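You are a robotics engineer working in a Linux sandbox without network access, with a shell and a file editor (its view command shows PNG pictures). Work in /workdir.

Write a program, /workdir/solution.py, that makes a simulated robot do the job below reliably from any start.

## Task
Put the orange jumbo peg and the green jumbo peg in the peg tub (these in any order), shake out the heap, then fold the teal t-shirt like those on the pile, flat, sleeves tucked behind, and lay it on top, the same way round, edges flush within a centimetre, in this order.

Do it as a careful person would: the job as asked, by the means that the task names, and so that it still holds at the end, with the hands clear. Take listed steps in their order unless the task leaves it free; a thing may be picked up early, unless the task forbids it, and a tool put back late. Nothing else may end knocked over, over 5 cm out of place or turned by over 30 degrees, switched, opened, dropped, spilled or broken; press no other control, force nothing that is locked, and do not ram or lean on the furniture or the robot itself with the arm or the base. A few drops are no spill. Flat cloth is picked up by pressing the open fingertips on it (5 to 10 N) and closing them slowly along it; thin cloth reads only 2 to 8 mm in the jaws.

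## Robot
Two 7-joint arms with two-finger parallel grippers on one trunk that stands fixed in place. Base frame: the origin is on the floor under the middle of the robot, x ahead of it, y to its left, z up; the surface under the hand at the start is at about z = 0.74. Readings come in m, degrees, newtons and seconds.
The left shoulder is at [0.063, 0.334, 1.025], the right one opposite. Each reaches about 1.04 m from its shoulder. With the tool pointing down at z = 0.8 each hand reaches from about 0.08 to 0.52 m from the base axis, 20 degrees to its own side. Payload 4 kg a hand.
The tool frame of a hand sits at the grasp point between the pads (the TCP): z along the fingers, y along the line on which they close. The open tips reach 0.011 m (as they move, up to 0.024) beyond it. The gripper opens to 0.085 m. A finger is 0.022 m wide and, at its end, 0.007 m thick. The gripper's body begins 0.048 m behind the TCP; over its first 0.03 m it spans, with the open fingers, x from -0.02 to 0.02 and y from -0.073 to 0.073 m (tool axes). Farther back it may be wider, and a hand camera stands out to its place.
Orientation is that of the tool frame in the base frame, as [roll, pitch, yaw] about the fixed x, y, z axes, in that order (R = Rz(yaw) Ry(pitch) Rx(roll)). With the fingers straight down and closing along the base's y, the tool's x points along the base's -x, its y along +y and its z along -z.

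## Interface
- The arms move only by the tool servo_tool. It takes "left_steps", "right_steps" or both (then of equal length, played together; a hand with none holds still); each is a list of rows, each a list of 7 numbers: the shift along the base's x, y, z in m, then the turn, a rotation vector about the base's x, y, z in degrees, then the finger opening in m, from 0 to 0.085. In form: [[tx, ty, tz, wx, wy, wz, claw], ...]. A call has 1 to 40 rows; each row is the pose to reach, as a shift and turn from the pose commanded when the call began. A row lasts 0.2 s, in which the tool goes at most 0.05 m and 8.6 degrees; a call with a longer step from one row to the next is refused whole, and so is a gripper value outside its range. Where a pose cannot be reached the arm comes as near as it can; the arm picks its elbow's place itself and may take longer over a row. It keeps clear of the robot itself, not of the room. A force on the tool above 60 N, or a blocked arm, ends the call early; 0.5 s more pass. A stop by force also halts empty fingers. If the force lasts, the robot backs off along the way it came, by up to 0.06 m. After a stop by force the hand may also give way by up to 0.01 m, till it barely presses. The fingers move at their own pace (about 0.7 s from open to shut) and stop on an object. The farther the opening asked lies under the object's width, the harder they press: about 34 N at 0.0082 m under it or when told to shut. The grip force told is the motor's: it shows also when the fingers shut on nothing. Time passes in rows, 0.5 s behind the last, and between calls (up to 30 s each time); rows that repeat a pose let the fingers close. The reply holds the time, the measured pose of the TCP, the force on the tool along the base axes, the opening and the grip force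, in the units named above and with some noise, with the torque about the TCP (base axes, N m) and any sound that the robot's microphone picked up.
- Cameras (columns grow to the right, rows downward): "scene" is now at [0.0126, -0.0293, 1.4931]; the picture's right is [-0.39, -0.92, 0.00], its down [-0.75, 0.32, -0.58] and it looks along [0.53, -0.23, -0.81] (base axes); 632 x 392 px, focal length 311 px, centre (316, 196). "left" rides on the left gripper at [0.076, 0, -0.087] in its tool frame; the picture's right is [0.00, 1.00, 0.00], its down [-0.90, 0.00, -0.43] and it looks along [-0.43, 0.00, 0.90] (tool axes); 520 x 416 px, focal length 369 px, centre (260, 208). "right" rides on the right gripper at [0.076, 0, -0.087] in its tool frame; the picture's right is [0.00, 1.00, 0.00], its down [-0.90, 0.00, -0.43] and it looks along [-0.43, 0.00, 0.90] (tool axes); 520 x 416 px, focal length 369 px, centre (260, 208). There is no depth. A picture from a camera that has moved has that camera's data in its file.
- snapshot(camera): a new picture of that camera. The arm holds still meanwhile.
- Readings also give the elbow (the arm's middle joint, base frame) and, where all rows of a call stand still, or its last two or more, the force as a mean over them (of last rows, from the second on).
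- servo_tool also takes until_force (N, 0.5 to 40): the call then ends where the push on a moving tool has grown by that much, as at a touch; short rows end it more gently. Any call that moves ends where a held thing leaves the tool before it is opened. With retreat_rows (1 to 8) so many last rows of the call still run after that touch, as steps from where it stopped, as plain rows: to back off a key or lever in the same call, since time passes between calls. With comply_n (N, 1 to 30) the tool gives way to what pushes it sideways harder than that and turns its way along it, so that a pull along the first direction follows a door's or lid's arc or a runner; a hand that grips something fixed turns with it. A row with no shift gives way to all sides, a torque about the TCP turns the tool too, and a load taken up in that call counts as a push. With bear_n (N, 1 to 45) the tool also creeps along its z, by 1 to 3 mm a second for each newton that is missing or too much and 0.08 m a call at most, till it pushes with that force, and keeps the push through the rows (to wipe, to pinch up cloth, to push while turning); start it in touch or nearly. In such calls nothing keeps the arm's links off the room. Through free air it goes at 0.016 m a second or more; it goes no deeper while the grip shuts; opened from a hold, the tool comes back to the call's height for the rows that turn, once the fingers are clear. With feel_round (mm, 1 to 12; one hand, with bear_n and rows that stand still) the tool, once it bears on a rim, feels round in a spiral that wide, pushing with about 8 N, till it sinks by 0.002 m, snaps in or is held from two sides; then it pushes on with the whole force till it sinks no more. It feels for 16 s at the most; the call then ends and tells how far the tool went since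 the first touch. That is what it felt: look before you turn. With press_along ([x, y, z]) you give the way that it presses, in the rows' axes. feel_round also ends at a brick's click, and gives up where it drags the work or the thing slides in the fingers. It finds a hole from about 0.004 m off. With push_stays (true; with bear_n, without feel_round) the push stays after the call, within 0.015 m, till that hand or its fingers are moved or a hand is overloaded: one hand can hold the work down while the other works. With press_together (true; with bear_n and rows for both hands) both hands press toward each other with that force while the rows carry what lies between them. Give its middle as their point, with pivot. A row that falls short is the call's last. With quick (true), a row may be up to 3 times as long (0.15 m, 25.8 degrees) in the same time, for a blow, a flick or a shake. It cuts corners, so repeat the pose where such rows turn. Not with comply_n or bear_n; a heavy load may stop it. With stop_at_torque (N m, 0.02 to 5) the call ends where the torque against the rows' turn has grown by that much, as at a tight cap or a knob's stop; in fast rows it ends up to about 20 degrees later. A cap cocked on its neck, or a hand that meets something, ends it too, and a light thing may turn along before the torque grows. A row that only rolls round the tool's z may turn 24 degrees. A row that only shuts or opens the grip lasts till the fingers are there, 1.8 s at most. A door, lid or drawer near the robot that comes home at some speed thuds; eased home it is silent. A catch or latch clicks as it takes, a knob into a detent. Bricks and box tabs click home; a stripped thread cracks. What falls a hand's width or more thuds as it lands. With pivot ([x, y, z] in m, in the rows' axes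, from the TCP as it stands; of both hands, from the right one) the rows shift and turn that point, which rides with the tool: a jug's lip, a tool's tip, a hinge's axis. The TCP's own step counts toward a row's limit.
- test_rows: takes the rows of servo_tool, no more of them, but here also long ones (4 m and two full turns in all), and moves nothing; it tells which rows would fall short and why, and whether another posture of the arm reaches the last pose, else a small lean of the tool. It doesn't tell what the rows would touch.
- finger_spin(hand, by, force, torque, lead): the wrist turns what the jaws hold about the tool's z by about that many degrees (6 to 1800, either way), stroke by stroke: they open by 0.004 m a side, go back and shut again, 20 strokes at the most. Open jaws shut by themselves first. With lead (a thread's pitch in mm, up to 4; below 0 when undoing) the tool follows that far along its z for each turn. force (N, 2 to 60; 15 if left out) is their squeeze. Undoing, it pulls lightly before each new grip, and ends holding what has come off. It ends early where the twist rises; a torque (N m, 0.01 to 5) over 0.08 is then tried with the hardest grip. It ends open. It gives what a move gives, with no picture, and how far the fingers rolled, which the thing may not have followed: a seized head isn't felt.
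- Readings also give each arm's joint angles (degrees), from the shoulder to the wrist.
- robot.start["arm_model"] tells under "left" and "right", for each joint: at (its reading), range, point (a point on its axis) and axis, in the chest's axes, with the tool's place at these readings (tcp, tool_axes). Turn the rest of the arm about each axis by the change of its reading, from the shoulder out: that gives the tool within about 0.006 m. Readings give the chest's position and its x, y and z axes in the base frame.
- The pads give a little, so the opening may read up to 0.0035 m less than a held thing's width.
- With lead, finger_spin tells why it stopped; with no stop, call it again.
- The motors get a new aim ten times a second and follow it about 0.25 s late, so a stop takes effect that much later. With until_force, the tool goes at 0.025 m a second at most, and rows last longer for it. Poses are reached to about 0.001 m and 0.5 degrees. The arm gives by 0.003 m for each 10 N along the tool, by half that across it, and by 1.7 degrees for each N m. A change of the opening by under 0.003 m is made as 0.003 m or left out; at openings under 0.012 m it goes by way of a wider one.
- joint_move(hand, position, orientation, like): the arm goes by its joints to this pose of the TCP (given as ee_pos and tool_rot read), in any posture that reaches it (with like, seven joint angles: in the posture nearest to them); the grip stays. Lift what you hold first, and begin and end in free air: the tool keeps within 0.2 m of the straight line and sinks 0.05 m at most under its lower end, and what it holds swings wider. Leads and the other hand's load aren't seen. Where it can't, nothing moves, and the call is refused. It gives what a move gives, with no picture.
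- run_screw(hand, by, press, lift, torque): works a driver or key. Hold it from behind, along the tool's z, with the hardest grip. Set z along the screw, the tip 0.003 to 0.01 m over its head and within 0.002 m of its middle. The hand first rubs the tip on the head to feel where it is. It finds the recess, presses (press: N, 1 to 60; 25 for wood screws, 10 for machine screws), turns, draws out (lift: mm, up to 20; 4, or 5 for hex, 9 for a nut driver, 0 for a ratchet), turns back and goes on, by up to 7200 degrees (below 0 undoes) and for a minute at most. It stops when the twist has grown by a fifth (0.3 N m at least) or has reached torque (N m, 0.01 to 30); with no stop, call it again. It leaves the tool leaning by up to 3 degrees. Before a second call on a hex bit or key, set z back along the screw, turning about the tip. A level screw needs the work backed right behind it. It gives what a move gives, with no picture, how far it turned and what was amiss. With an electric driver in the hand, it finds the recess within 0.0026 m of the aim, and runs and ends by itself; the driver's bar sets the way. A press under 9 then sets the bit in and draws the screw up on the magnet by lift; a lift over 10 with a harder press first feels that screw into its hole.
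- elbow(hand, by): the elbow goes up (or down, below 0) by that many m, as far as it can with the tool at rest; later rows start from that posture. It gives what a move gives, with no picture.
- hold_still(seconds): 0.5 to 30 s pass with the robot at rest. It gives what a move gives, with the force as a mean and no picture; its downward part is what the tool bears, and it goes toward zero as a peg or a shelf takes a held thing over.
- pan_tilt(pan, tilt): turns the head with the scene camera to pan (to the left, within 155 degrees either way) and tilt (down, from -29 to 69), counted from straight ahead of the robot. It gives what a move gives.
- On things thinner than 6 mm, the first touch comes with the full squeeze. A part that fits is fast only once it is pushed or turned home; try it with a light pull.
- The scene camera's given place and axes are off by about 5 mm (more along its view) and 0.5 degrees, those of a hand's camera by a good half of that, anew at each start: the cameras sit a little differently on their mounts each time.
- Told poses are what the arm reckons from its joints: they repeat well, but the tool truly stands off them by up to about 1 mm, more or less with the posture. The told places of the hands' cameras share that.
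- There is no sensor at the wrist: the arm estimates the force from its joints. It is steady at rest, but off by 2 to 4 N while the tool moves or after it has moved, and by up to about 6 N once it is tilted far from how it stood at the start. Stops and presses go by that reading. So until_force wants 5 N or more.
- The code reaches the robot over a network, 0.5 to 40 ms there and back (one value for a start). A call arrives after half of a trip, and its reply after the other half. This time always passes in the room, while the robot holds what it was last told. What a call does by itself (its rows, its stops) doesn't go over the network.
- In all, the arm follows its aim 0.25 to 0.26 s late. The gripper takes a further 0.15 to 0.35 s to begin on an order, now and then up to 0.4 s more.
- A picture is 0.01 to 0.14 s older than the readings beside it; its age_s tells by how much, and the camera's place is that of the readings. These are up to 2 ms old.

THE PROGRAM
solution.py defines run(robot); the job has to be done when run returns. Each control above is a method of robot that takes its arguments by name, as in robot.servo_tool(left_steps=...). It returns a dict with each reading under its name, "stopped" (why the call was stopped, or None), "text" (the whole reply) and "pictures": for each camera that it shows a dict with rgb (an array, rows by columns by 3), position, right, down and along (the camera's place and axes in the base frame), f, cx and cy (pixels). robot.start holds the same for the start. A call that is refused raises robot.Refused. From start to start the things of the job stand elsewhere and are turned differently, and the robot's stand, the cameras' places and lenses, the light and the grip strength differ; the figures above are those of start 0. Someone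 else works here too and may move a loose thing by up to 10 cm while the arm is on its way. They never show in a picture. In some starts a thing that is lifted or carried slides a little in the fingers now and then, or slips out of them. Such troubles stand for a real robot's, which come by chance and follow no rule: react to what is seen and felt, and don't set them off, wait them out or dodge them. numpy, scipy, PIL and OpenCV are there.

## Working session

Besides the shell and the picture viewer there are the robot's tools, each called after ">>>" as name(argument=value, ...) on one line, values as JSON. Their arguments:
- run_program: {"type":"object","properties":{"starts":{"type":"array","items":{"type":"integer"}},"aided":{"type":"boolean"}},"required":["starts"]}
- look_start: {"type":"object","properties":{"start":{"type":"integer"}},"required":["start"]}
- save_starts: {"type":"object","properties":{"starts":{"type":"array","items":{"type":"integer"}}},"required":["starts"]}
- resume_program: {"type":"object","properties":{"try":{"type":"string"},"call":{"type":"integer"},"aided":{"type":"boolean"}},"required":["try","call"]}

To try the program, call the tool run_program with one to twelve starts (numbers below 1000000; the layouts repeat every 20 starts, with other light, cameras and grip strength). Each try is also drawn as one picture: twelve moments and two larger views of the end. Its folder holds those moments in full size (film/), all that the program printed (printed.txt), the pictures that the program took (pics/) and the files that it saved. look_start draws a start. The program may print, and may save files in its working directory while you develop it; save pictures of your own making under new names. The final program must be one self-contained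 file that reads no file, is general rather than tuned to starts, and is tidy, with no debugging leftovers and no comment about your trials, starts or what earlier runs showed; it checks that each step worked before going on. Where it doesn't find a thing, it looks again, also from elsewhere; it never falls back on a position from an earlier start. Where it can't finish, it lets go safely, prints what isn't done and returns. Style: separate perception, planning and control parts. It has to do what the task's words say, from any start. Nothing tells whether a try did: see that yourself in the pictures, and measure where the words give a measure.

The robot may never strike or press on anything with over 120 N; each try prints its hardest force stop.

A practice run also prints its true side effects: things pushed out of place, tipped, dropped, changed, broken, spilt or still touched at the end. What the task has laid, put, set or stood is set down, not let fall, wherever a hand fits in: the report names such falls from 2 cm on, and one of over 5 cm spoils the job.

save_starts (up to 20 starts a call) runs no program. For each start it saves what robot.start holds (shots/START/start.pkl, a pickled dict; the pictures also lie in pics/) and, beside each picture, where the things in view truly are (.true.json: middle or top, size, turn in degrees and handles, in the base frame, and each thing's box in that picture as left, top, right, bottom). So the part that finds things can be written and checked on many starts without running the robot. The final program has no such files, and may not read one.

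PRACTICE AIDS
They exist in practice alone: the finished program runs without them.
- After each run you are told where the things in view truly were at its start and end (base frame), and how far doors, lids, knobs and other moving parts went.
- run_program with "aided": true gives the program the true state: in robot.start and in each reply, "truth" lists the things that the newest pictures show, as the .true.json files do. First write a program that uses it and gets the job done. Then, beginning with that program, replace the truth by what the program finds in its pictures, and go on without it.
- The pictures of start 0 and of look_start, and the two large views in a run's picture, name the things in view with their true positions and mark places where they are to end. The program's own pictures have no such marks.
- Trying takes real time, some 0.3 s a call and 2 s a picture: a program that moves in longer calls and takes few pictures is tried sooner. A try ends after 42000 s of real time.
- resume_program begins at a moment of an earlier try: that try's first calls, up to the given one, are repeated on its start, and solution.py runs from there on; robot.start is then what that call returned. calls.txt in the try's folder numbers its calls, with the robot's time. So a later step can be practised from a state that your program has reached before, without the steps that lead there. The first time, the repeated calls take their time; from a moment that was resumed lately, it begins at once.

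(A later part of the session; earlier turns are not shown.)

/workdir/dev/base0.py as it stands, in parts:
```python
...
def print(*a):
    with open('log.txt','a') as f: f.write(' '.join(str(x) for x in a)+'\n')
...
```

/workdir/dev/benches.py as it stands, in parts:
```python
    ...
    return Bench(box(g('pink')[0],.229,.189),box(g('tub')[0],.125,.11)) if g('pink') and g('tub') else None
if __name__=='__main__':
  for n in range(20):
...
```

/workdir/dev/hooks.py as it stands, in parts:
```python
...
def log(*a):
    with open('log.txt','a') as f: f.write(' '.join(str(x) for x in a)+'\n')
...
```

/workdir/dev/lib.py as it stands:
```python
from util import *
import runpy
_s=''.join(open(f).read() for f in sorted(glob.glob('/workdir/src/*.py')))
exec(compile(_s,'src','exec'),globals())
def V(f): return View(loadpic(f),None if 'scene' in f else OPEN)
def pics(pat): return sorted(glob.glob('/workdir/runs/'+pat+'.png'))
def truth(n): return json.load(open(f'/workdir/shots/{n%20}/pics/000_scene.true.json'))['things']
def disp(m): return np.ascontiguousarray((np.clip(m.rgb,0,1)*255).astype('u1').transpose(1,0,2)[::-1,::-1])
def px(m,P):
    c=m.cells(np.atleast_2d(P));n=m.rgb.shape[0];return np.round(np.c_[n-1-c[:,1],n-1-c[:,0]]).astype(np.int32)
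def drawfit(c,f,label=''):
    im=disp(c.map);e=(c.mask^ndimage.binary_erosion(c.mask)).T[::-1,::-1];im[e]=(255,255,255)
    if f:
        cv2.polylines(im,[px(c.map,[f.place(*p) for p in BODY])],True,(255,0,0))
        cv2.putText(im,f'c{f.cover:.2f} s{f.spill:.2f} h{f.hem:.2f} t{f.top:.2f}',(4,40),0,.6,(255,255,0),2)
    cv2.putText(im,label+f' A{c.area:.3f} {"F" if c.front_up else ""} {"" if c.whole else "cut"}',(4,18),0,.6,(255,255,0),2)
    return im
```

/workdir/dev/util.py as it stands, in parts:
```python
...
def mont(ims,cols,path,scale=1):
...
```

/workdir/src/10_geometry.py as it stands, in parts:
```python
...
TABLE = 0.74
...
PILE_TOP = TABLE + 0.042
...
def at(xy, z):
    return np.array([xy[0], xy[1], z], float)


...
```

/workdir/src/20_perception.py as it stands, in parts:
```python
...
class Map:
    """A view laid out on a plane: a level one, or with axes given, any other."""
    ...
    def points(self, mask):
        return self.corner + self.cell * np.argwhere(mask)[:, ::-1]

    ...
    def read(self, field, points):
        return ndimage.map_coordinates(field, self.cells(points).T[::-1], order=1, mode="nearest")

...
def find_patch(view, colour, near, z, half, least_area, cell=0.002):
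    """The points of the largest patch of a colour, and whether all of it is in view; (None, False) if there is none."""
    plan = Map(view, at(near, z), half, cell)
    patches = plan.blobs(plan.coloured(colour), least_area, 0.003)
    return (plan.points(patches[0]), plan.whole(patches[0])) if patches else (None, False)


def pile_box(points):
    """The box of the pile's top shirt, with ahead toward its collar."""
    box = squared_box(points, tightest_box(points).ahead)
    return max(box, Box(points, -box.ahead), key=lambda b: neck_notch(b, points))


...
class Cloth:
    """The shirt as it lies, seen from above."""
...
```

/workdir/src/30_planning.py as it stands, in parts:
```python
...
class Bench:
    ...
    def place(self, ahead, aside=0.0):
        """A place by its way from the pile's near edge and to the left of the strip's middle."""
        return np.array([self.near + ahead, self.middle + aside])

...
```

```bash
cd /workdir; for n in 80 81 82 83 85 87 88 89 92 93 94 97; do echo "== $n"; grep -E "FIT|front_on|STRIP|OVERH|done|TROUBLE" runs/018_start$n/log.txt | cut -c1-170; cat runs/018_start$n/printed.txt | head -5 | cut -c1-100; done
```

```text
== 80
  > shake_out done 
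  > FIT area 0.096 front True cover 0.62 spill 0.011 hem 0.62 top 0.38 up 0.144 down -172 collar [ 0.873 -0.049]
  > lay_by_tips done 
  > FIT area 0.105 front False cover 0.75 spill 0.002 hem 0.94 top 0.41 up 0.099 down -178 collar [ 0.869 -0.116]
  > front_on True
  > lay_by_hem done 
  > FIT area 0.137 front False cover 0.98 spill 0.018 hem 0.96 top 0.69 up -0.007 down 90 collar [ 0.478 -0.37 ]
  > front_on False
  > lay_by_hem done 
  > FIT area 0.140 front False cover 0.98 spill 0.030 hem 0.95 top 0.77 up -0.013 down 5 collar [ 0.345 -0.163]
  > shake_out done 
  > FIT area 0.080 front False cover 0.61 spill 0.018 hem 0.61 top 0.19 up 0.032 down 132 collar [ 0.858 -0.284]
  > lay_by_tips done 
  > FIT area 0.109 front False cover 0.77 spill 0.004 hem 0.95 top 0.38 up 0.094 down -172 collar [ 0.844 -0.071]
  > front_on False
  > lay_by_hem done 
  > FIT area 0.124 front False cover 0.89 spill 0.003 hem 0.90 top 0.59 up 0.030 down 3 collar [ 0.357 -0.149]
  > lay_by_shoulders done 
  > FIT area 0.128 front False cover 0.95 spill 0.017 hem 0.89 top 0.64 up -0.006 down 3 collar [ 0.339 -0.175]
EXC ')
                                                     ^^^^^^^^^^^^^^^^^^^^^^^^^
TimeoutError: cap

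== 81
  > shake_out done 
  > FIT area 0.091 front True cover 0.60 spill 0.009 hem 0.62 top 0.38 up 0.148 down -176 collar [ 0.902 -0.039]
  > lay_by_tips done 
  > FIT area 0.099 front False cover 0.72 spill 0.003 hem 0.94 top 0.41 up 0.115 down -179 collar [ 0.886 -0.084]
  > front_on True
  > lay_by_hem done 
  > FIT area 0.129 front False cover 0.92 spill 0.002 hem 0.89 top 0.44 up 0.018 down 87 collar [ 0.484 -0.36 ]
  > front_on False
  > lay_by_hem done 
  > FIT area 0.140 front False cover 0.98 spill 0.024 hem 0.94 top 0.77 up -0.008 down 2 collar [ 0.346 -0.124]
  > STRIP [ 0.565 -0.107] -1.379324330787009 0.43191073850116574 [85 87 88 88 89 89 88 88 89 89 88 88 87 87 88 90 89 89 88]
  > STRIP[89 88 88 89 87 87 86 87 87 87 88 88 89 89 90 88 89 89 92]
  > OVERHANG [ 0.001 -0.004 -0.006  0.004] print [-0.032  0.007] amend [0. 0. 0. 0.]
EXC f"the {hand} hand doesn't hold the shirt")
<run_path>.Trouble: the left hand doesn't hold the shirt

== 82
  > shake_out done 
  > FIT area 0.086 front True cover 0.58 spill 0.008 hem 0.64 top 0.36 up 0.162 down -178 collar [ 1.008 -0.098]
  > lay_by_tips done 
  > FIT area 0.095 front False cover 0.69 spill 0.003 hem 0.94 top 0.39 up 0.124 down -173 collar [ 0.97  -0.108]
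  > front_on True
  > lay_by_hem done 
  > FIT area 0.126 front False cover 0.92 spill 0.003 hem 0.94 top 0.53 up 0.019 down 90 collar [ 0.591 -0.433]
  > front_on False
  > lay_by_hem done 
  > FIT area 0.136 front False cover 0.97 spill 0.021 hem 0.85 top 0.79 up -0.007 down 6 collar [ 0.388 -0.231]
  > STRIP [ 0.607 -0.19 ] -1.594657961569789 0.43003457568079434 [81 80 80 81 80 80 81 83 84 86 85 85 84 84 83 84 84 85 85]
  > STRIP[83 82 81 81 81 80 81 81 82 82 83 84 84 85 85 86 84 83 79]
  > OVERHANG [ 0.005 -0.008 -0.006  0.005] print [-0.024  0.001] amend [0. 0. 0. 0.]
  > OVERHANG [0.003 0.011 0.025 0.02 ] print [-0.006  0.   ] amend [0. 0. 0. 0.]
EXC f"the {hand} hand doesn't hold the shirt")
<run_path>.Trouble: the left hand doesn't hold the shirt

== 83
  > shake_out done 
  > FIT area 0.104 front False cover 0.75 spill 0.003 hem 0.97 top 0.38 up 0.102 down -177 collar [ 0.881 -0.111]
  > front_on False
  > lay_by_hem done 
  > FIT area 0.119 front False cover 0.87 spill 0.002 hem 0.85 top 0.62 up 0.030 down 5 collar [ 0.353 -0.164]
  > lay_by_shoulders done 
  > FIT area 0.129 front False cover 0.96 spill 0.015 hem 0.92 top 0.56 up -0.001 down 6 collar [ 0.339 -0.162]
  > STRIP [ 0.553 -0.13 ] 4.081413309488372 0.4302040735419797 [ 97 107 110 109  78  68  69  63  68  74  77  79  82  86  87  90  92  95  99]
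  > STRIP[ 74  78  93 107 107 101  92  92  91  91  90  89  87  86  84  81  77  74  72]
  > OVERHANG [ 0.011 -0.007  0.031  0.009] print [-0.054  0.001] amend [0. 0. 0. 0.]
  > OVERHANG [-0.011  0.016  0.025  0.036] print [-0.011  0.009] amend [0. 0. 0. 0.]
EXC f"the {hand} hand doesn't hold the shirt")
<run_path>.Trouble: the left hand doesn't hold the shirt

== 85
  > shake_out done 
  > FIT area 0.101 front False cover 0.73 spill 0.004 hem 0.92 top 0.40 up 0.113 down -163 collar [0.926 0.056]
  > front_on True
  > lay_by_hem done 
  > FIT area 0.123 front False cover 0.90 spill 0.004 hem 0.89 top 0.56 up 0.026 down 89 collar [ 0.559 -0.326]
  > front_on False
  > lay_by_hem done 
  > FIT area 0.138 front False cover 0.98 spill 0.024 hem 0.93 top 0.74 up -0.011 down 3 collar [ 0.354 -0.085]
  > STRIP [ 0.57  -0.062] -0.19107720613092624 0.4392963183767595 [88 87 87 87 87 87 87 87 87 87 89 89 87 87 87 85 82 82 80]
  > STRIP[88 89 89 87 87 87 87 87 87 89 89 87 87 87 85 83 84 82 82]
  > OVERHANG [ 0.011 -0.014 -0.004  0.008] print [-0.034  0.009] amend [0. 0. 0. 0.]
EXC "the {hand} hand doesn't hold the shirt")
<run_path>.Trouble: the right hand doesn't hold the shirt

== 87
  > shake_out done 
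  > FIT area 0.096 front False cover 0.70 spill 0.003 hem 0.94 top 0.40 up 0.127 down -161 collar [0.861 0.027]
  > front_on False
  > lay_by_hem done 
  > FIT area 0.121 front False cover 0.89 spill 0.003 hem 0.91 top 0.55 up 0.033 down 3 collar [ 0.358 -0.166]
  > lay_by_shoulders done 
  > FIT area 0.130 front False cover 0.94 spill 0.016 hem 0.87 top 0.59 up -0.007 down 5 collar [ 0.336 -0.18 ]
  > STRIP [ 0.554 -0.148] -1.6211318117279678 0.43257360837137954 [92 95 93 90 90 89 89 92 92 91 92 94 95 95 92 90 89 90 88]
  > STRIP[94 93 91 90 90 89 90 92 93 93 94 94 93 92 92 91 89 88 86]
  > OVERHANG [ 0.008 -0.003  0.028  0.02 ] print [-0.037  0.025] amend [0. 0. 0. 0.]
    log('  > OVERHANG',o,'print',job.bench.pile.local(cloth.emblem),'amend',amend)
EXC ~~~~~~~~~~~~~~~~~^~~~~~~~~~~~~
TypeError: unsupported operand type(s) for -: 'NoneType' and 'float'

== 88
  > shake_out done 
  > FIT area 0.076 front True cover 0.58 spill 0.013 hem 0.59 top 0.35 up 0.020 down -109 collar [0.757 0.33 ]
  > lay_by_tips done 
  > FIT area 0.097 front False cover 0.74 spill 0.005 hem 0.85 top 0.40 up 0.101 down 108 collar [ 0.683 -0.211]
  > front_on False
  > lay_by_hem done 
  > FIT area 0.102 front False cover 0.78 spill 0.006 hem 0.92 top 0.36 up 0.104 down 4 collar [ 0.335 -0.029]
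  > front_on False
  > lay_by_hem done 
  > FIT area 0.104 front False cover 0.77 spill 0.003 hem 0.88 top 0.39 up 0.081 down 93 collar [ 0.622 -0.27 ]
  > front_on False
  > lay_by_hem done 
  > FIT area 0.135 front False cover 0.96 spill 0.017 hem 0.86 top 0.75 up -0.004 down 7 collar [ 0.337 -0.055]
  > STRIP [ 0.554 -0.024] 4.701975858974364 0.4302429644221327 [83 84 86 87 87 87 89 90 90 91 93 93 92 91 90 89 87 89 86]
  > STRIP[88 89 87 87 87 86 87 89 90 90 90 91 91 91 92 90 91 89 89]
  > OVERHANG [-0.002 -0.004  0.011 -0.007] print [-0.026 -0.005] amend [0. 0. 0. 0.]
EXC f"the {hand} hand doesn't hold the shirt")
<run_path>.Trouble: the left hand doesn't hold the shirt

== 89
  > shake_out done 
  > FIT area 0.056 front False cover 0.38 spill 0.006 hem 0.57 top 0.49 up 0.252 down 156 collar [ 0.973 -0.072]
  > lay_by_tips done 
  > FIT area 0.111 front False cover 0.78 spill 0.004 hem 0.72 top 0.57 up 0.061 down 98 collar [ 0.639 -0.238]
  > lay_by_tips done 
  > FIT area 0.090 front False cover 0.60 spill 0.005 hem 0.63 top 0.36 up 0.145 down -163 collar [0.909 0.068]
  > lay_by_tips done 
  > FIT area 0.107 front False cover 0.77 spill 0.004 hem 0.94 top 0.36 up 0.095 down -174 collar [ 0.871 -0.001]
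  > front_on True
  > lay_by_hem done 
  > FIT area 0.121 front False cover 0.89 spill 0.002 hem 0.94 top 0.56 up 0.036 down 91 collar [ 0.504 -0.302]
  > front_on False
  > lay_by_hem done 
  > FIT area 0.139 front False cover 0.97 spill 0.031 hem 0.94 top 0.72 up -0.013 down 3 collar [ 0.346 -0.072]
  > shake_out done 
  > FIT area 0.102 front False cover 0.76 spill 0.034 hem 0.65 top 0.26 up -0.002 down 123 collar [ 0.755 -0.208]
  > lay_by_tips done 
  > FIT area 0.108 front False cover 0.77 spill 0.003 hem 0.92 top 0.35 up 0.088 down -175 collar [0.86  0.004]
  > front_on False
EXC ')
                                                     ^^^^^^^^^^^^^^^^^^^^^^^^^
TimeoutError: cap

== 92
  > shake_out done 
  > FIT area 0.101 front True cover 0.75 spill 0.035 hem 0.65 top 0.39 up 0.034 down -88 collar [0.675 0.129]
  > lay_by_tips done 
  > FIT area 0.097 front False cover 0.70 spill 0.003 hem 0.70 top 0.48 up 0.108 down -175 collar [ 0.936 -0.153]
  > lay_by_tips done 
  > FIT area 0.079 front False cover 0.56 spill 0.004 hem 0.49 top 0.39 up 0.115 down 169 collar [ 0.959 -0.183]
  > lay_by_tips done 
  > FIT area 0.093 front False cover 0.68 spill 0.003 hem 0.88 top 0.36 up 0.126 down 178 collar [ 0.96  -0.179]
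  > front_on True
  > lay_by_hem done 
  > FIT area 0.133 front False cover 0.95 spill 0.006 hem 0.95 top 0.66 up 0.002 down 92 collar [ 0.553 -0.429]
  > front_on False
  > lay_by_hem done 
  > FIT area 0.137 front False cover 0.97 spill 0.016 hem 0.90 top 0.75 up -0.005 down 1 collar [ 0.356 -0.217]
  > STRIP [ 0.575 -0.198] -5.204083883370476 0.4341244196101576 [79 82 84 86 86 88 88 90 92 93 93 91 90 88 88 89 90 90 94]
  > STRIP[86 86 86 86 84 83 83 85 86 87 88 88 90 91 92 92 91 91 93]
  > OVERHANG [ 0.01  -0.015 -0.016 -0.   ] print [-0.038  0.007] amend [0. 0. 0. 0.]
EXC f"the {hand} hand doesn't hold the shirt")
<run_path>.Trouble: the left hand doesn't hold the shirt

== 93
  > shake_out done 
  > FIT area 0.086 front False cover 0.58 spill 0.010 hem 0.63 top 0.42 up 0.167 down -172 collar [1.098 0.099]
  > lay_by_tips done 
  > FIT area 0.101 front False cover 0.73 spill 0.003 hem 0.95 top 0.41 up 0.112 down -173 collar [1.068 0.017]
  > front_on True
  > lay_by_hem done 
  > FIT area 0.138 front False cover 0.98 spill 0.018 hem 0.93 top 0.78 up -0.006 down 92 collar [ 0.694 -0.239]
  > front_on False
  > lay_by_hem done 
  > FIT area 0.138 front False cover 0.98 spill 0.020 hem 0.90 top 0.76 up -0.006 down 4 collar [ 0.484 -0.035]
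  > STRIP [ 0.703 -0.012] 0.21888521653275858 0.43203355264652804 [85 85 83 83 83 81 83 83 86 86 86 86 86 88 88 88 88 88 88]
  > STRIP[83 85 85 85 83 83 83 85 84 84 86 86 88 88 88 88 88 86 82]
  > OVERHANG [-0.002 -0.005 -0.012 -0.006] print [-0.026  0.007] amend [0. 0. 0. 0.]
EXC "the {hand} hand doesn't hold the shirt")
<run_path>.Trouble: the right hand doesn't hold the shirt

== 94
  > shake_out done 
  > FIT area 0.101 front True cover 0.75 spill 0.032 hem 0.64 top 0.33 up 0.049 down -91 collar [0.769 0.134]
  > lay_by_tips done 
  > FIT area 0.104 front False cover 0.75 spill 0.003 hem 0.79 top 0.39 up 0.095 down -175 collar [ 1.012 -0.168]
  > front_on True
  > lay_by_hem done 
  > FIT area 0.138 front False cover 0.97 spill 0.021 hem 0.94 top 0.70 up -0.010 down 88 collar [ 0.567 -0.404]
  > front_on False
  > lay_by_hem done 
  > FIT area 0.138 front False cover 0.97 spill 0.023 hem 0.94 top 0.70 up -0.010 down 5 collar [ 0.449 -0.21 ]
  > STRIP [ 0.668 -0.174] -1.4937301451493832 0.4382968319907312 [86 85 85 84 84 85 85 86 88 87 87 86 86 87 85 84 84 83 80]
  > STRIP[86 85 85 84 84 83 84 84 87 87 86 86 87 87 86 84 83 83 82]
  > OVERHANG [ 0.005 -0.005  0.008  0.012] print [-0.044 -0.003] amend [0. 0. 0. 0.]
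    log('  > OVERHANG',o,'print',job.bench.pile.local(cloth.emblem),'amend',amend)
EXC ~~~~~~~~~~~~~~~~~^~~~~~~~~~~~~
TypeError: unsupported operand type(s) for -: 'NoneType' and 'float'

== 97
  > shake_out done 
  > FIT area 0.080 front True cover 0.58 spill 0.014 hem 0.66 top 0.35 up 0.033 down -117 collar [0.904 0.115]
  > lay_by_tips done 
  > FIT area 0.117 front False cover 0.83 spill 0.004 hem 0.92 top 0.36 up 0.060 down -155 collar [ 0.905 -0.08 ]
  > front_on True
  > lay_by_hem done 
  > FIT area 0.141 front False cover 0.97 spill 0.025 hem 0.94 top 0.74 up -0.010 down 91 collar [ 0.555 -0.421]
  > lay_by_tips done 
  > FIT area 0.093 front False cover 0.62 spill 0.005 hem 0.60 top 0.36 up 0.126 down -164 collar [ 0.975 -0.116]
  > shake_out done 
  > FIT area 0.092 front False cover 0.60 spill 0.008 hem 0.60 top 0.35 up 0.142 down -175 collar [ 1.001 -0.147]
  > lay_by_tips done 
  > FIT area 0.106 front False cover 0.77 spill 0.004 hem 0.92 top 0.39 up 0.097 down -167 collar [ 0.944 -0.098]
  > front_on True
  > lay_by_hem done 
  > FIT area 0.137 front False cover 0.97 spill 0.018 hem 0.94 top 0.77 up -0.007 down 92 collar [ 0.563 -0.415]
  > front_on False
  > lay_by_hem done 
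  > FIT area 0.139 front False cover 0.97 spill 0.026 hem 0.90 top 0.77 up -0.011 down 4 collar [ 0.39 -0.23]
EXC ')
                                                     ^^^^^^^^^^^^^^^^^^^^^^^^^
TimeoutError: cap
```

```bash
cd /workdir/dev; cat seq.py last.py show.py tv.py util.py
```

```text
"""seq.py run starts(comma) [first:last] [cols] [scale]: top views at each FIT / strip of a run"""
import sys,re
from lib import *
ims=[];sl=eval('slice(%s)'%(sys.argv[3].replace(':',',') if len(sys.argv)>3 else 'None'));cols=int(sys.argv[4]) if len(sys.argv)>4 else 6
for n in sys.argv[2].split(','):
    d=f'/workdir/runs/{sys.argv[1]}_start{n}';L=open(d+'/log.txt').read().split('\n')
    fs=sorted(glob.glob(d+'/pics/*.png'),key=lambda f:int(os.path.basename(f).split('_')[0]));fs=[f for f in fs if '/000_' not in f];k=-1;row=[]
    for l in L:
        if ' snap ' in l: k+=1
        if '> FIT' in l: row.append(fs[k])
    row=row[sl];out=[]
    for f in row:
        v=V(f);c=Cloth(v,v.position[:2]+[0.07,0]);c=Cloth(v,(c.points.min(0)+c.points.max(0))/2,half=0.3)
        out.append(drawfit(c,ShirtFit(c),n+':'+os.path.basename(f).split('_')[0]))
    ims+=out+[out[0]*0]*(-len(out)%cols)
mont(ims,cols,'/workdir/view/a.png',float(sys.argv[5]) if len(sys.argv)>5 else 1.0)
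"""last.py run [k] : top views of the last hand picture of each start with fit and truth"""
import sys,re
from lib import *
ims=[]
for d in sorted(glob.glob(f'/workdir/runs/{sys.argv[1]}_start*'),key=lambda d:int(d.split('start')[1])):
    fs=sorted(glob.glob(d+'/pics/*left.png')+glob.glob(d+'/pics/*right.png'));f=fs[-int(sys.argv[2]) if len(sys.argv)>2 else -1]
    v=V(f);c=Cloth(v,v.position[:2]+[0.07,0]);c=Cloth(v,(c.points.min(0)+c.points.max(0))/2,half=0.32)
    im=drawfit(c,ShirtFit(c),d.split('start')[1])
    tf=f.replace('.png','.true.json')
    if os.path.exists(tf):
        for t in json.load(open(tf))['things']:
            if 'teal' in t['name']:
                for p,col in zip(t['own_corners']+[t['neck']],[(255,128,0)]*2+[(255,0,255)]*2+[(255,255,255)]): cv2.circle(im,tuple(px(c.map,p[:2])[0].tolist()),3,col,-1)
    ims.append(im)
mont(ims,5,'/workdir/view/a.png',1.15)
import sys
from util import *
# usage: show.py cols scale run:pattern ...
cols=int(sys.argv[1]);sc=float(sys.argv[2]);ims=[]
for a in sys.argv[3:]:
    r,pat=a.split(':')
    for d in sorted(glob.glob(f'/workdir/runs/{r}')):
        rng=None
        if '@' in pat: p,rng=pat.split('@')
        else: p=pat
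        fs=sorted(glob.glob(f'{d}/{p}.*g' if '/' in p else f'{d}/pics/{p}.png'))
        if rng: fs=eval(f'fs[{rng}]'.replace(';',':')); fs=fs if isinstance(fs,list) else [fs]
        for f in fs:
            im=np.array(Image.open(f).convert('RGB'))
            cv2.putText(im,d.split('start')[-1]+' '+os.path.basename(f)[:-4],(4,20),0,.7,(255,255,0),2)
            ims.append(im)
mont(ims,cols,'/workdir/view/a.png',sc)
"""tv.py cols x0 x1 y0 y1 res run:pic ... : rectified top views with grid -> view/a.png"""
import sys
from util import *
cols=int(sys.argv[1]);x0,x1,y0,y1,res=map(float,sys.argv[2:7]);ims=[]
for a in sys.argv[7:]:
    r,pat=a.split(':');z=0.745
    if '=' in pat: pat,z=pat.split('=');z=float(z)
    rng=None
    if '@' in pat: pat,rng=pat.split('@')
    for d in sorted(glob.glob(f'/workdir/runs/{r}')):
        fs=sorted(glob.glob(f'{d}/pics/{pat}.png'))
        if rng: fs=eval(f'fs[{rng}]'.replace(';',':')); fs=fs if isinstance(fs,list) else [fs]
        for f in fs:
            im=top(loadpic(f),x0,x1,y0,y1,res,z)
            cv2.putText(im,d.split('start')[-1]+' '+os.path.basename(f)[:-4],(30,im.shape[0]-6),0,.5,(255,255,0),1)
            ims.append(im)
mont(ims,cols,'/workdir/view/a.png')
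import numpy as np, cv2, json, pickle, glob, os
from PIL import Image
np.set_printoptions(precision=3,suppress=True,linewidth=200)
def loadpic(p):
    d=json.load(open(p.replace('.png','.json')))
    d={k:(np.array(v) if isinstance(v,list) else v) for k,v in d.items()}
    d['rgb']=np.array(Image.open(p).convert('RGB'))
    return d
def proj(p,X):
    D=np.asarray(X)-p['position']
    z=D@p['along']
    return np.stack([p['cx']+p['f']*(D@p['right'])/z,p['cy']+p['f']*(D@p['down'])/z],-1),z
def top(p,x0=0.1,x1=1.1,y0=-0.9,y1=0.7,res=0.002,z=0.74,grid=True):
    xs=np.arange(x1,x0,-res);ys=np.arange(y1,y0,-res)
    X,Y=np.meshgrid(xs,ys,indexing='ij')
    uv,d=proj(p,np.stack([X,Y,np.full_like(X,z)],-1))
    uv[d<0]=-1
    im=cv2.remap(p['rgb'],uv[...,0].astype('f4')-.5,uv[...,1].astype('f4')-.5,cv2.INTER_CUBIC)
    if grid:
        for x in np.arange(np.ceil(x0*10)/10,x1,0.1):
            r=int(round((x1-x)/res));im[min(r,len(xs)-1),::4]=255;cv2.putText(im,f'{x:.1f}',(0,r),0,.4,(255,255,0))
        for y in np.arange(np.ceil(y0*10)/10,y1,0.1):
            c=int(round((y1-y)/res));im[::4,min(c,len(ys)-1)]=255;cv2.putText(im,f'{y:.1f}',(c,10),0,.4,(255,255,0))
    return im
def mont(ims,cols,path,scale=1):
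    ims=[cv2.resize(i,None,fx=scale,fy=scale,interpolation=cv2.INTER_AREA if scale<1 else cv2.INTER_CUBIC) if scale!=1 else i for i in ims]
    h=max(i.shape[0] for i in ims);w=max(i.shape[1] for i in ims)
    rows=(len(ims)+cols-1)//cols
    W=np.zeros((h*rows,w*cols,3),'u1')
    for k,i in enumerate(ims):
        if i.ndim==2:i=np.dstack([i]*3)
        W[(k//cols)*h:(k//cols)*h+i.shape[0],(k%cols)*w:(k%cols)*w+i.shape[1]]=i
    Image.fromarray(W).save(path)
```

```bash
cd /workdir/dev; cat > pile.py <<'E'
"""pile.py run starts [which,..] [cols]: strip and pile views"""
import sys,re
from lib import *
def marks(run,n,key):
    d=f'/workdir/runs/{run}_start{n}';L=open(d+'/log.txt').read().split('\n')
    fs=sorted(glob.glob(d+'/pics/*.png'),key=lambda f:int(os.path.basename(f).split('_')[0]));fs=[f for f in fs if '/000_' not in f];k=-1;row=[]
    for l in L:
        if ' snap ' in l: k+=1
        if key in l and fs[k] not in row: row.append(fs[k])
    return row
def pile_of(run,n):
    for f in sorted(glob.glob(f'/workdir/runs/{run}_start{n}/pics/*left.png'))[1:4]:
        v=V(f);p,w=find_patch(v,'pink',v.position[:2],PILE_TOP-.01,.3,.015)
        if p is not None and w:
            b=pile_box(p)
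            if np.linalg.norm(b.centre-v.position[:2])<.12: return b,f
def pileview(f,b,label='',half=.17,cell=.001,z=PILE_TOP+.008):
    v=V(f);m=Map(v,at(b.centre,z),half,cell);im=disp(m)
    cv2.polylines(im,[px(m,[b.place(i*b.length/2,j*b.width/2) for i,j in((1,1),(1,-1),(-1,-1),(-1,1))])],True,(255,255,255))
    cv2.putText(im,label,(4,18),0,.6,(255,255,0),2);return im
if __name__=='__main__':
    ims=[];run=sys.argv[1]
    for n in sys.argv[2].split(','):
        b,f0=pile_of(run,n);fs=marks(run,n,'OVERHANG')
        for k in eval('['+sys.argv[3]+']'):
            if k=='p': ims.append(pileview(f0,b,n+' pile',z=PILE_TOP-.01))
            elif k<len(fs): ims.append(pileview(fs[k],b,n+':'+os.path.basename(fs[k])[:3]))
    mont(ims,int(sys.argv[4]) if len(sys.argv)>4 else 5,'/workdir/view/a.png',1)
E
python3 pile.py 018 81,82,83,85,87,88,92,93,94 "0,1" 4
```

```text
(no output)
```

View /workdir/view/a.png

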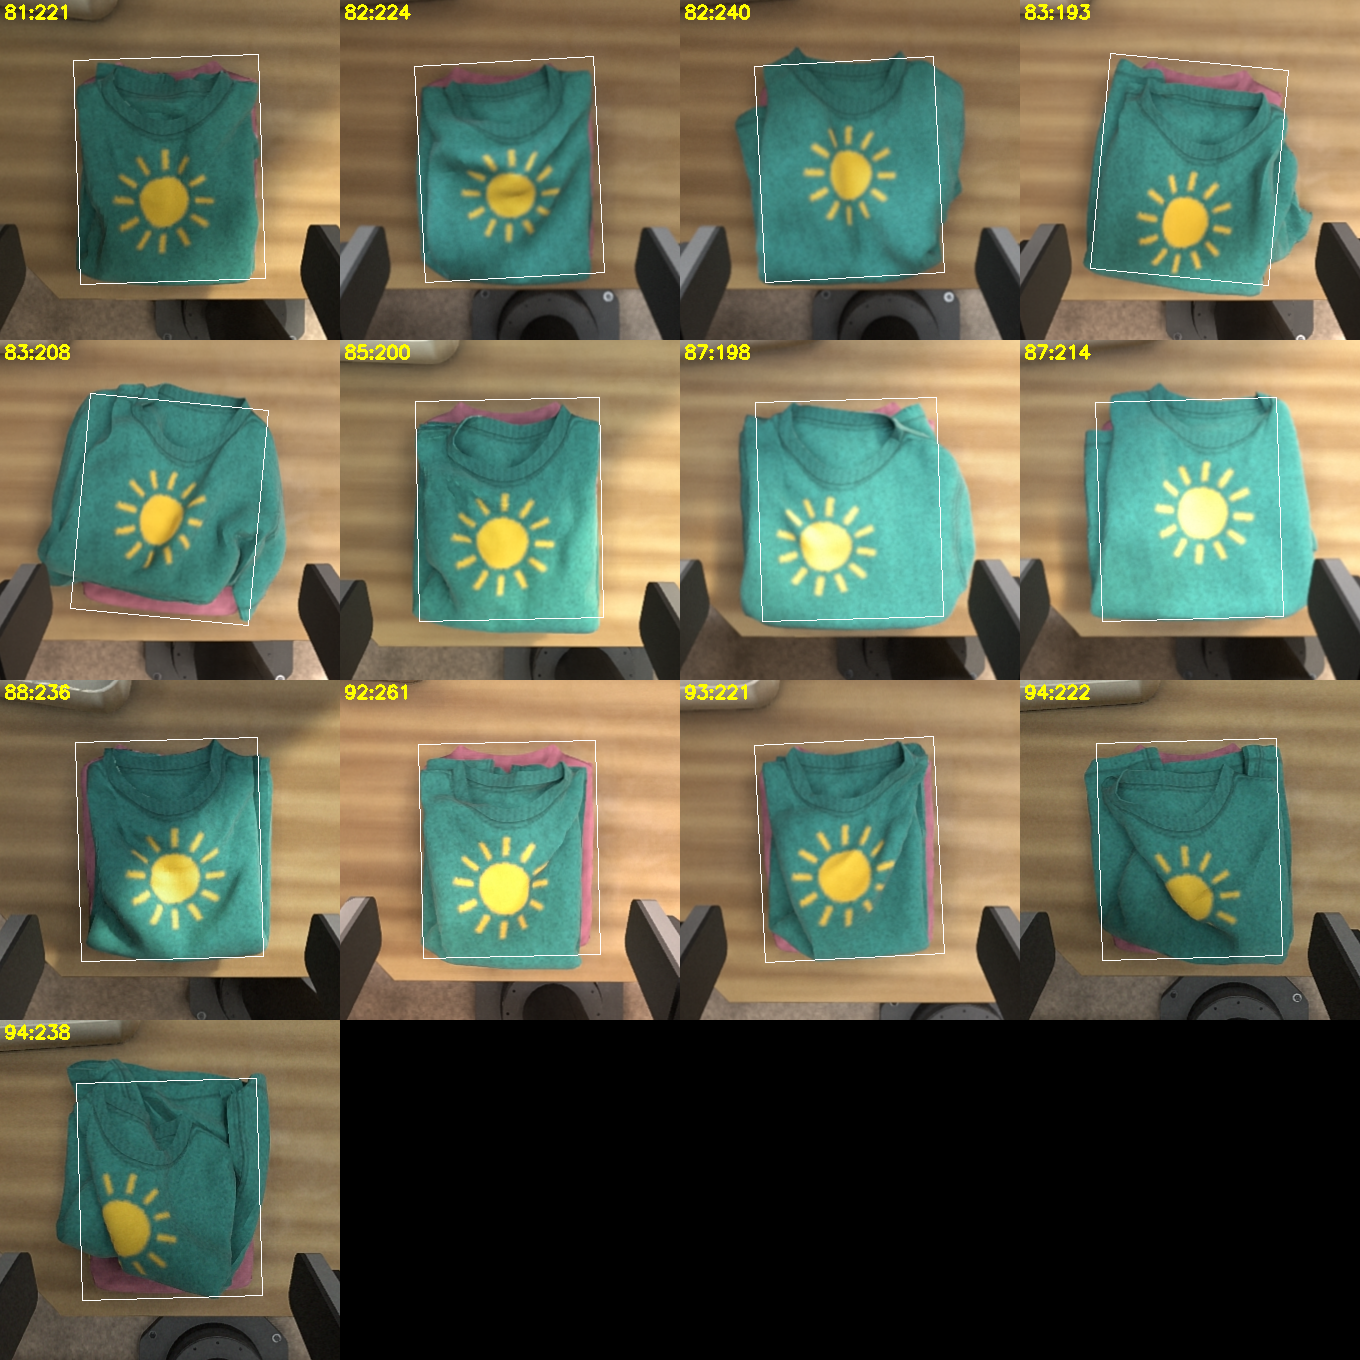

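```bash
cd /workdir/dev; cat > strips.py <<'E'
"""strips.py run starts offsets cols: views round the strip picture"""
import sys
from pile import *
ims=[];run=sys.argv[1]
for n in sys.argv[2].split(','):
    fs=sorted(glob.glob(f'/workdir/runs/{run}_start{n}/pics/*t.png'),key=lambda f:int(os.path.basename(f).split('_')[0]))
    for s in marks(run,n,'STRIP'):
        i=fs.index(s);v=V(s);c=Cloth(v,v.position[:2]+[0.07,0]);ctr=(c.points.min(0)+c.points.max(0))/2
        for k in eval('['+sys.argv[3]+']'):
            im=disp(Map(V(fs[i+k]),at(ctr,TABLE+.008),.26,.0014))
            if k==0: im=np.ascontiguousarray(im[:,90:-90])
            cv2.putText(im,n+':'+os.path.basename(fs[i+k])[:3],(4,18),0,.6,(255,255,0),2);ims.append(im)
cols=int(sys.argv[4]);rows=[np.hstack(ims[i:i+cols]) for i in range(0,len(ims),cols)]
mont(rows,1,'/workdir/view/a.png',1)
E
python3 strips.py 018 81,82,83,87,85,94,92,93 "-2,-1,0" 6
```

```text
(no output)
```

View /workdir/view/a.png

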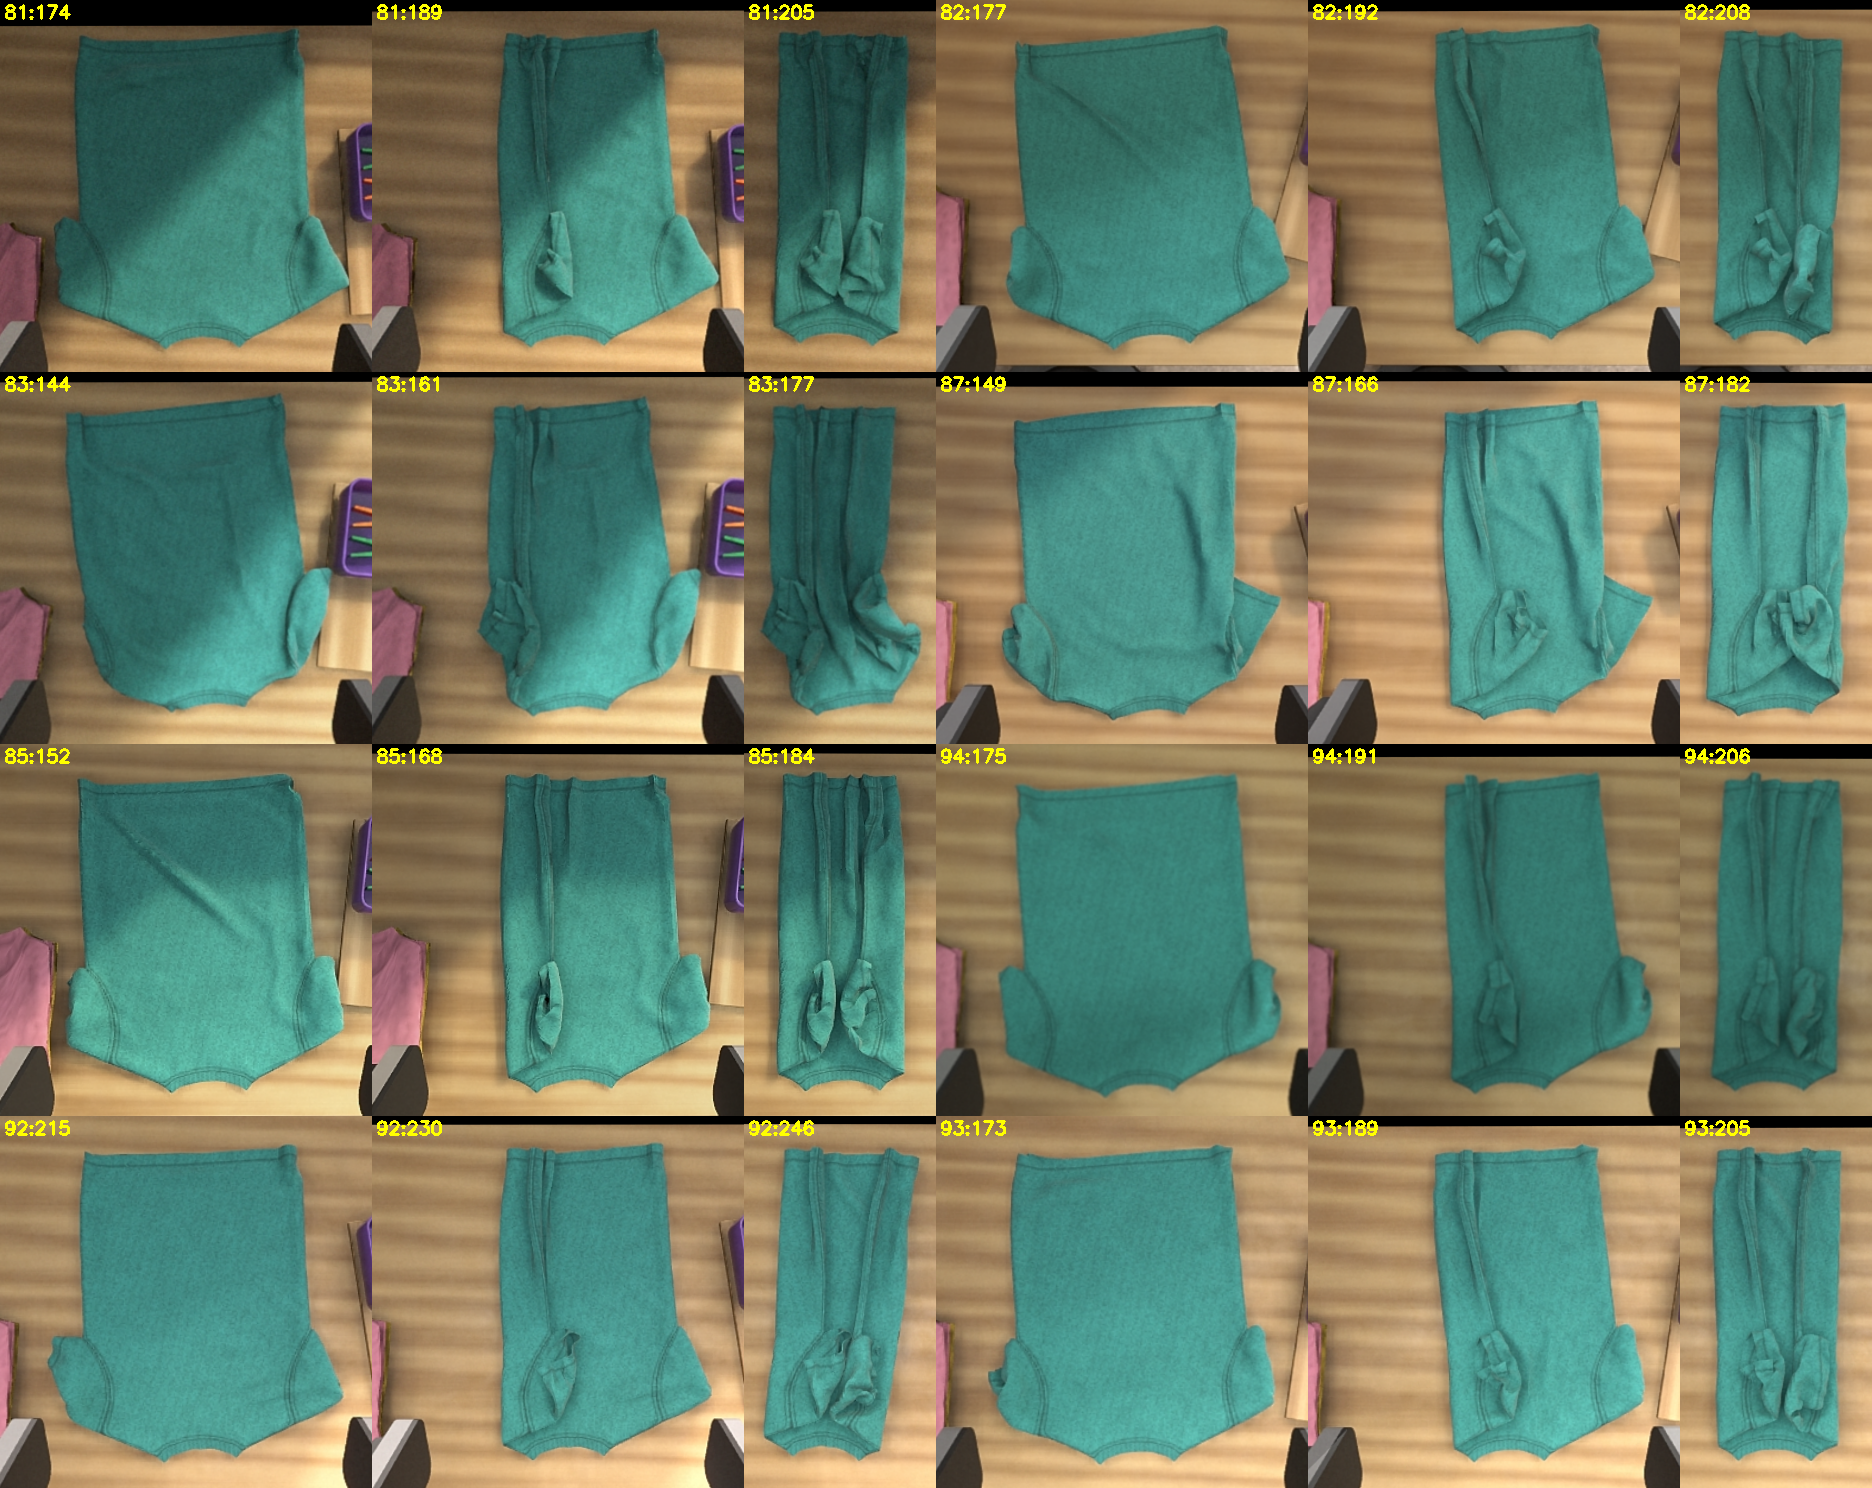

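```bash
cd /workdir; python3 - <<'E'
import json
for n in (1,5):
  for t in json.load(open(f'shots/{n}/pics/000_scene.true.json'))['things']:
    if 'shirt' in t['name']: print(t)
E
ls runs/018_start81 runs/018_start81/film | head -40; tail -42 runs/018_start81/log.txt | head -34 | cut -c1-200; cd dev; python3 pile.py 018 81,85,88,93 "'p',0" 4
```

```text
{'name': 'teal t-shirt', 'centre': [0.523, -0.099, 0.775], 'corners': [[0.404, -0.106, 0.751], [0.495, -0.205, 0.742], [0.616, -0.101, 0.747], [0.532, 0.004, 0.747]], 'top_z': 0.857, 'own_corners': [[0.567, -0.107, 0.741], [0.517, -0.126, 0.742], [0.408, -0.109, 0.741], [0.563, -0.042, 0.741]], 'lies_open': 0.18, 'neck': [0.494, -0.099, 0.796], 'box': [245, 176, 307, 229]}
{'name': 'folded pink t-shirt', 'centre': [0.397, 0.182, 0.771], 'size': [0.189, 0.229, 0.021], 'yaw': -89.0, 'tilt': 0, 'foot_top_z': [0.761, 0.782], 'box': [160, 225, 234, 308]}
{'name': 'folded yellow t-shirt', 'centre': [0.405, 0.184, 0.75], 'size': [0.189, 0.229, 0.021], 'yaw': -91.0, 'tilt': 0, 'foot_top_z': [0.738, 0.762], 'box': [174, 230, 234, 309]}
{'name': 'teal t-shirt', 'centre': [0.551, -0.047, 0.772], 'corners': [[0.451, -0.118, 0.744], [0.5, -0.148, 0.744], [0.668, 0.001, 0.748], [0.595, 0.051, 0.742]], 'top_z': 0.851, 'own_corners': [[0.555, -0.126, 0.741], [0.546, -0.054, 0.741], [0.649, 0.002, 0.741], [0.474, -0.102, 0.741]], 'lies_open': 0.2, 'neck': [0.573, 0.037, 0.745], 'box': [261, 189, 319, 227]}
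{'name': 'folded pink t-shirt', 'centre': [0.456, 0.208, 0.771], 'size': [0.189, 0.229, 0.021], 'yaw': -90.0, 'tilt': 0, 'foot_top_z': [0.761, 0.782], 'box': [182, 209, 243, 279]}
{'name': 'folded yellow t-shirt', 'centre': [0.464, 0.209, 0.75], 'size': [0.189, 0.229, 0.021], 'yaw': -91.0, 'tilt': 0, 'foot_top_z': [0.738, 0.762], 'box': [185, 215, 243, 280]}
runs/018_start81:
calls.txt
film
film.png
log.txt
pics
printed.txt
solution.py

runs/018_start81/film:
00_0s.png
01_24s.png
02_45s.png
03_81s.png
04_105s.png
05_137s.png
06_183s.png
07_232s.png
08_293s.png
09_365s.png
10_458s.png
11_539s.png
#177 servo 6  t=504.9 real=3127 
      l [0.521 0.261 0.935] F [-1.9, 0.4, -0.6] gap 0.0259 0.1 q [  8  37  16  80 -23  81 100]
      r [0.527 0.11  0.929] F [1.8, -1.1, 1.2] gap 0.0264 0.0 q [ 25  61  -2  40 -36  93  60]
#178 servo 1  t=506.4 real=3128 
      r [0.528 0.11  0.929] F [1.4, -0.8, 1.8] gap 0.0852 0.0 q [ 25  62  -2  40 -36  93  60]
#179 joint 0  t=510.2 real=3131 
      r [ 0.36 -0.46  1.1 ] F [1.7, 0.3, -0.4] gap 0.0852 0.1 q [-25  -9   1 106  -3  68  12]
#180 servo 1  t=511.7 real=3133 
      l [0.521 0.261 0.934] F [-0.8, 0.8, -0.4] gap 0.0852 0.1 q [  8  37  16  79 -23  82 100]
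#181 joint 0  t=519.9 real=3139 
      l [0.365 0.184 1.049] F [-1.9, 0.5, -0.8] gap 0.0852 0.1 q [ 37 -10  -2 120  20  50 -50]
#182 snap left
  > OVERHANG [ 0.001 -0.004 -0.006  0.004] print [-0.032  0.007] amend [0. 0. 0. 0.]
  > track (0.71, {'l': [15, 15, 15, 15, 21, 15, 21, 15, 15, 21, 15, 15, 21, 15, 15], 'r': [28, 28, 28, 28, 31, 28, 28, 28, 28, 28, 28, 28, 28, 28, 28]}) 
#183 joint 0  t=524.0 real=3143 
      l [0.36 0.46 1.1 ] F [0.0, -0.2, -0.3] gap 0.0852 0.1 q [-23  -9   3 106  -2  68  12]
#184 joint 0  t=529.0 real=3147 
      l [0.488 0.279 0.91 ] F [-0.7, 0.0, 1.0] gap 0.0852 0.1 q [ -3  26   2 103 -19  54 -75]
#185 joint 0  t=533.1 real=3151 
      r [0.491 0.092 0.903] F [1.7, -1.8, 2.1] gap 0.0852 0.1 q [ 31  38  -2  88 -33  44  80]
#186 servo 4  t=534.4 real=3166 
      l [0.488 0.264 0.829] F [-0.2, -0.4, 0.5] gap 0.0341 0.0 q [ -2  34  -1 108 -23  40 -71]
      r [0.49  0.118 0.829] F [1.2, 0.1, 2.9] gap 0.0343 0.0 q [ 31  46  -6  88 -34  35  83]
#187 servo 15 {'bear_n': 8.1, 'press_along': [0, 0, -1]} t=539.1 real=3272 
      l [0.488 0.264 0.808] F [-2.9, 0.7, 7.1] gap 0.0 31.3 q [ -3  36  -1 109 -24  38 -70]
      r [0.49  0.118 0.808] F [0.0, -0.4, 5.4] gap 0.0 32.6 q [ 30  48  -7  89 -35  32  84]
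Traceback (most recent call last):
  File "solution.py", line 1444, in run
    try: fn(Spy(robot))
         ~~^^^^^^^^^^^^
  File "solution.py", line 1463, in run
    cloth=job.lay_on_pile(grips,floor,amend)
  File "solution.py", line 1381, in lay_on_pile
    self.hands.pinch(track[0], floor, 0.022, 0.034)
```

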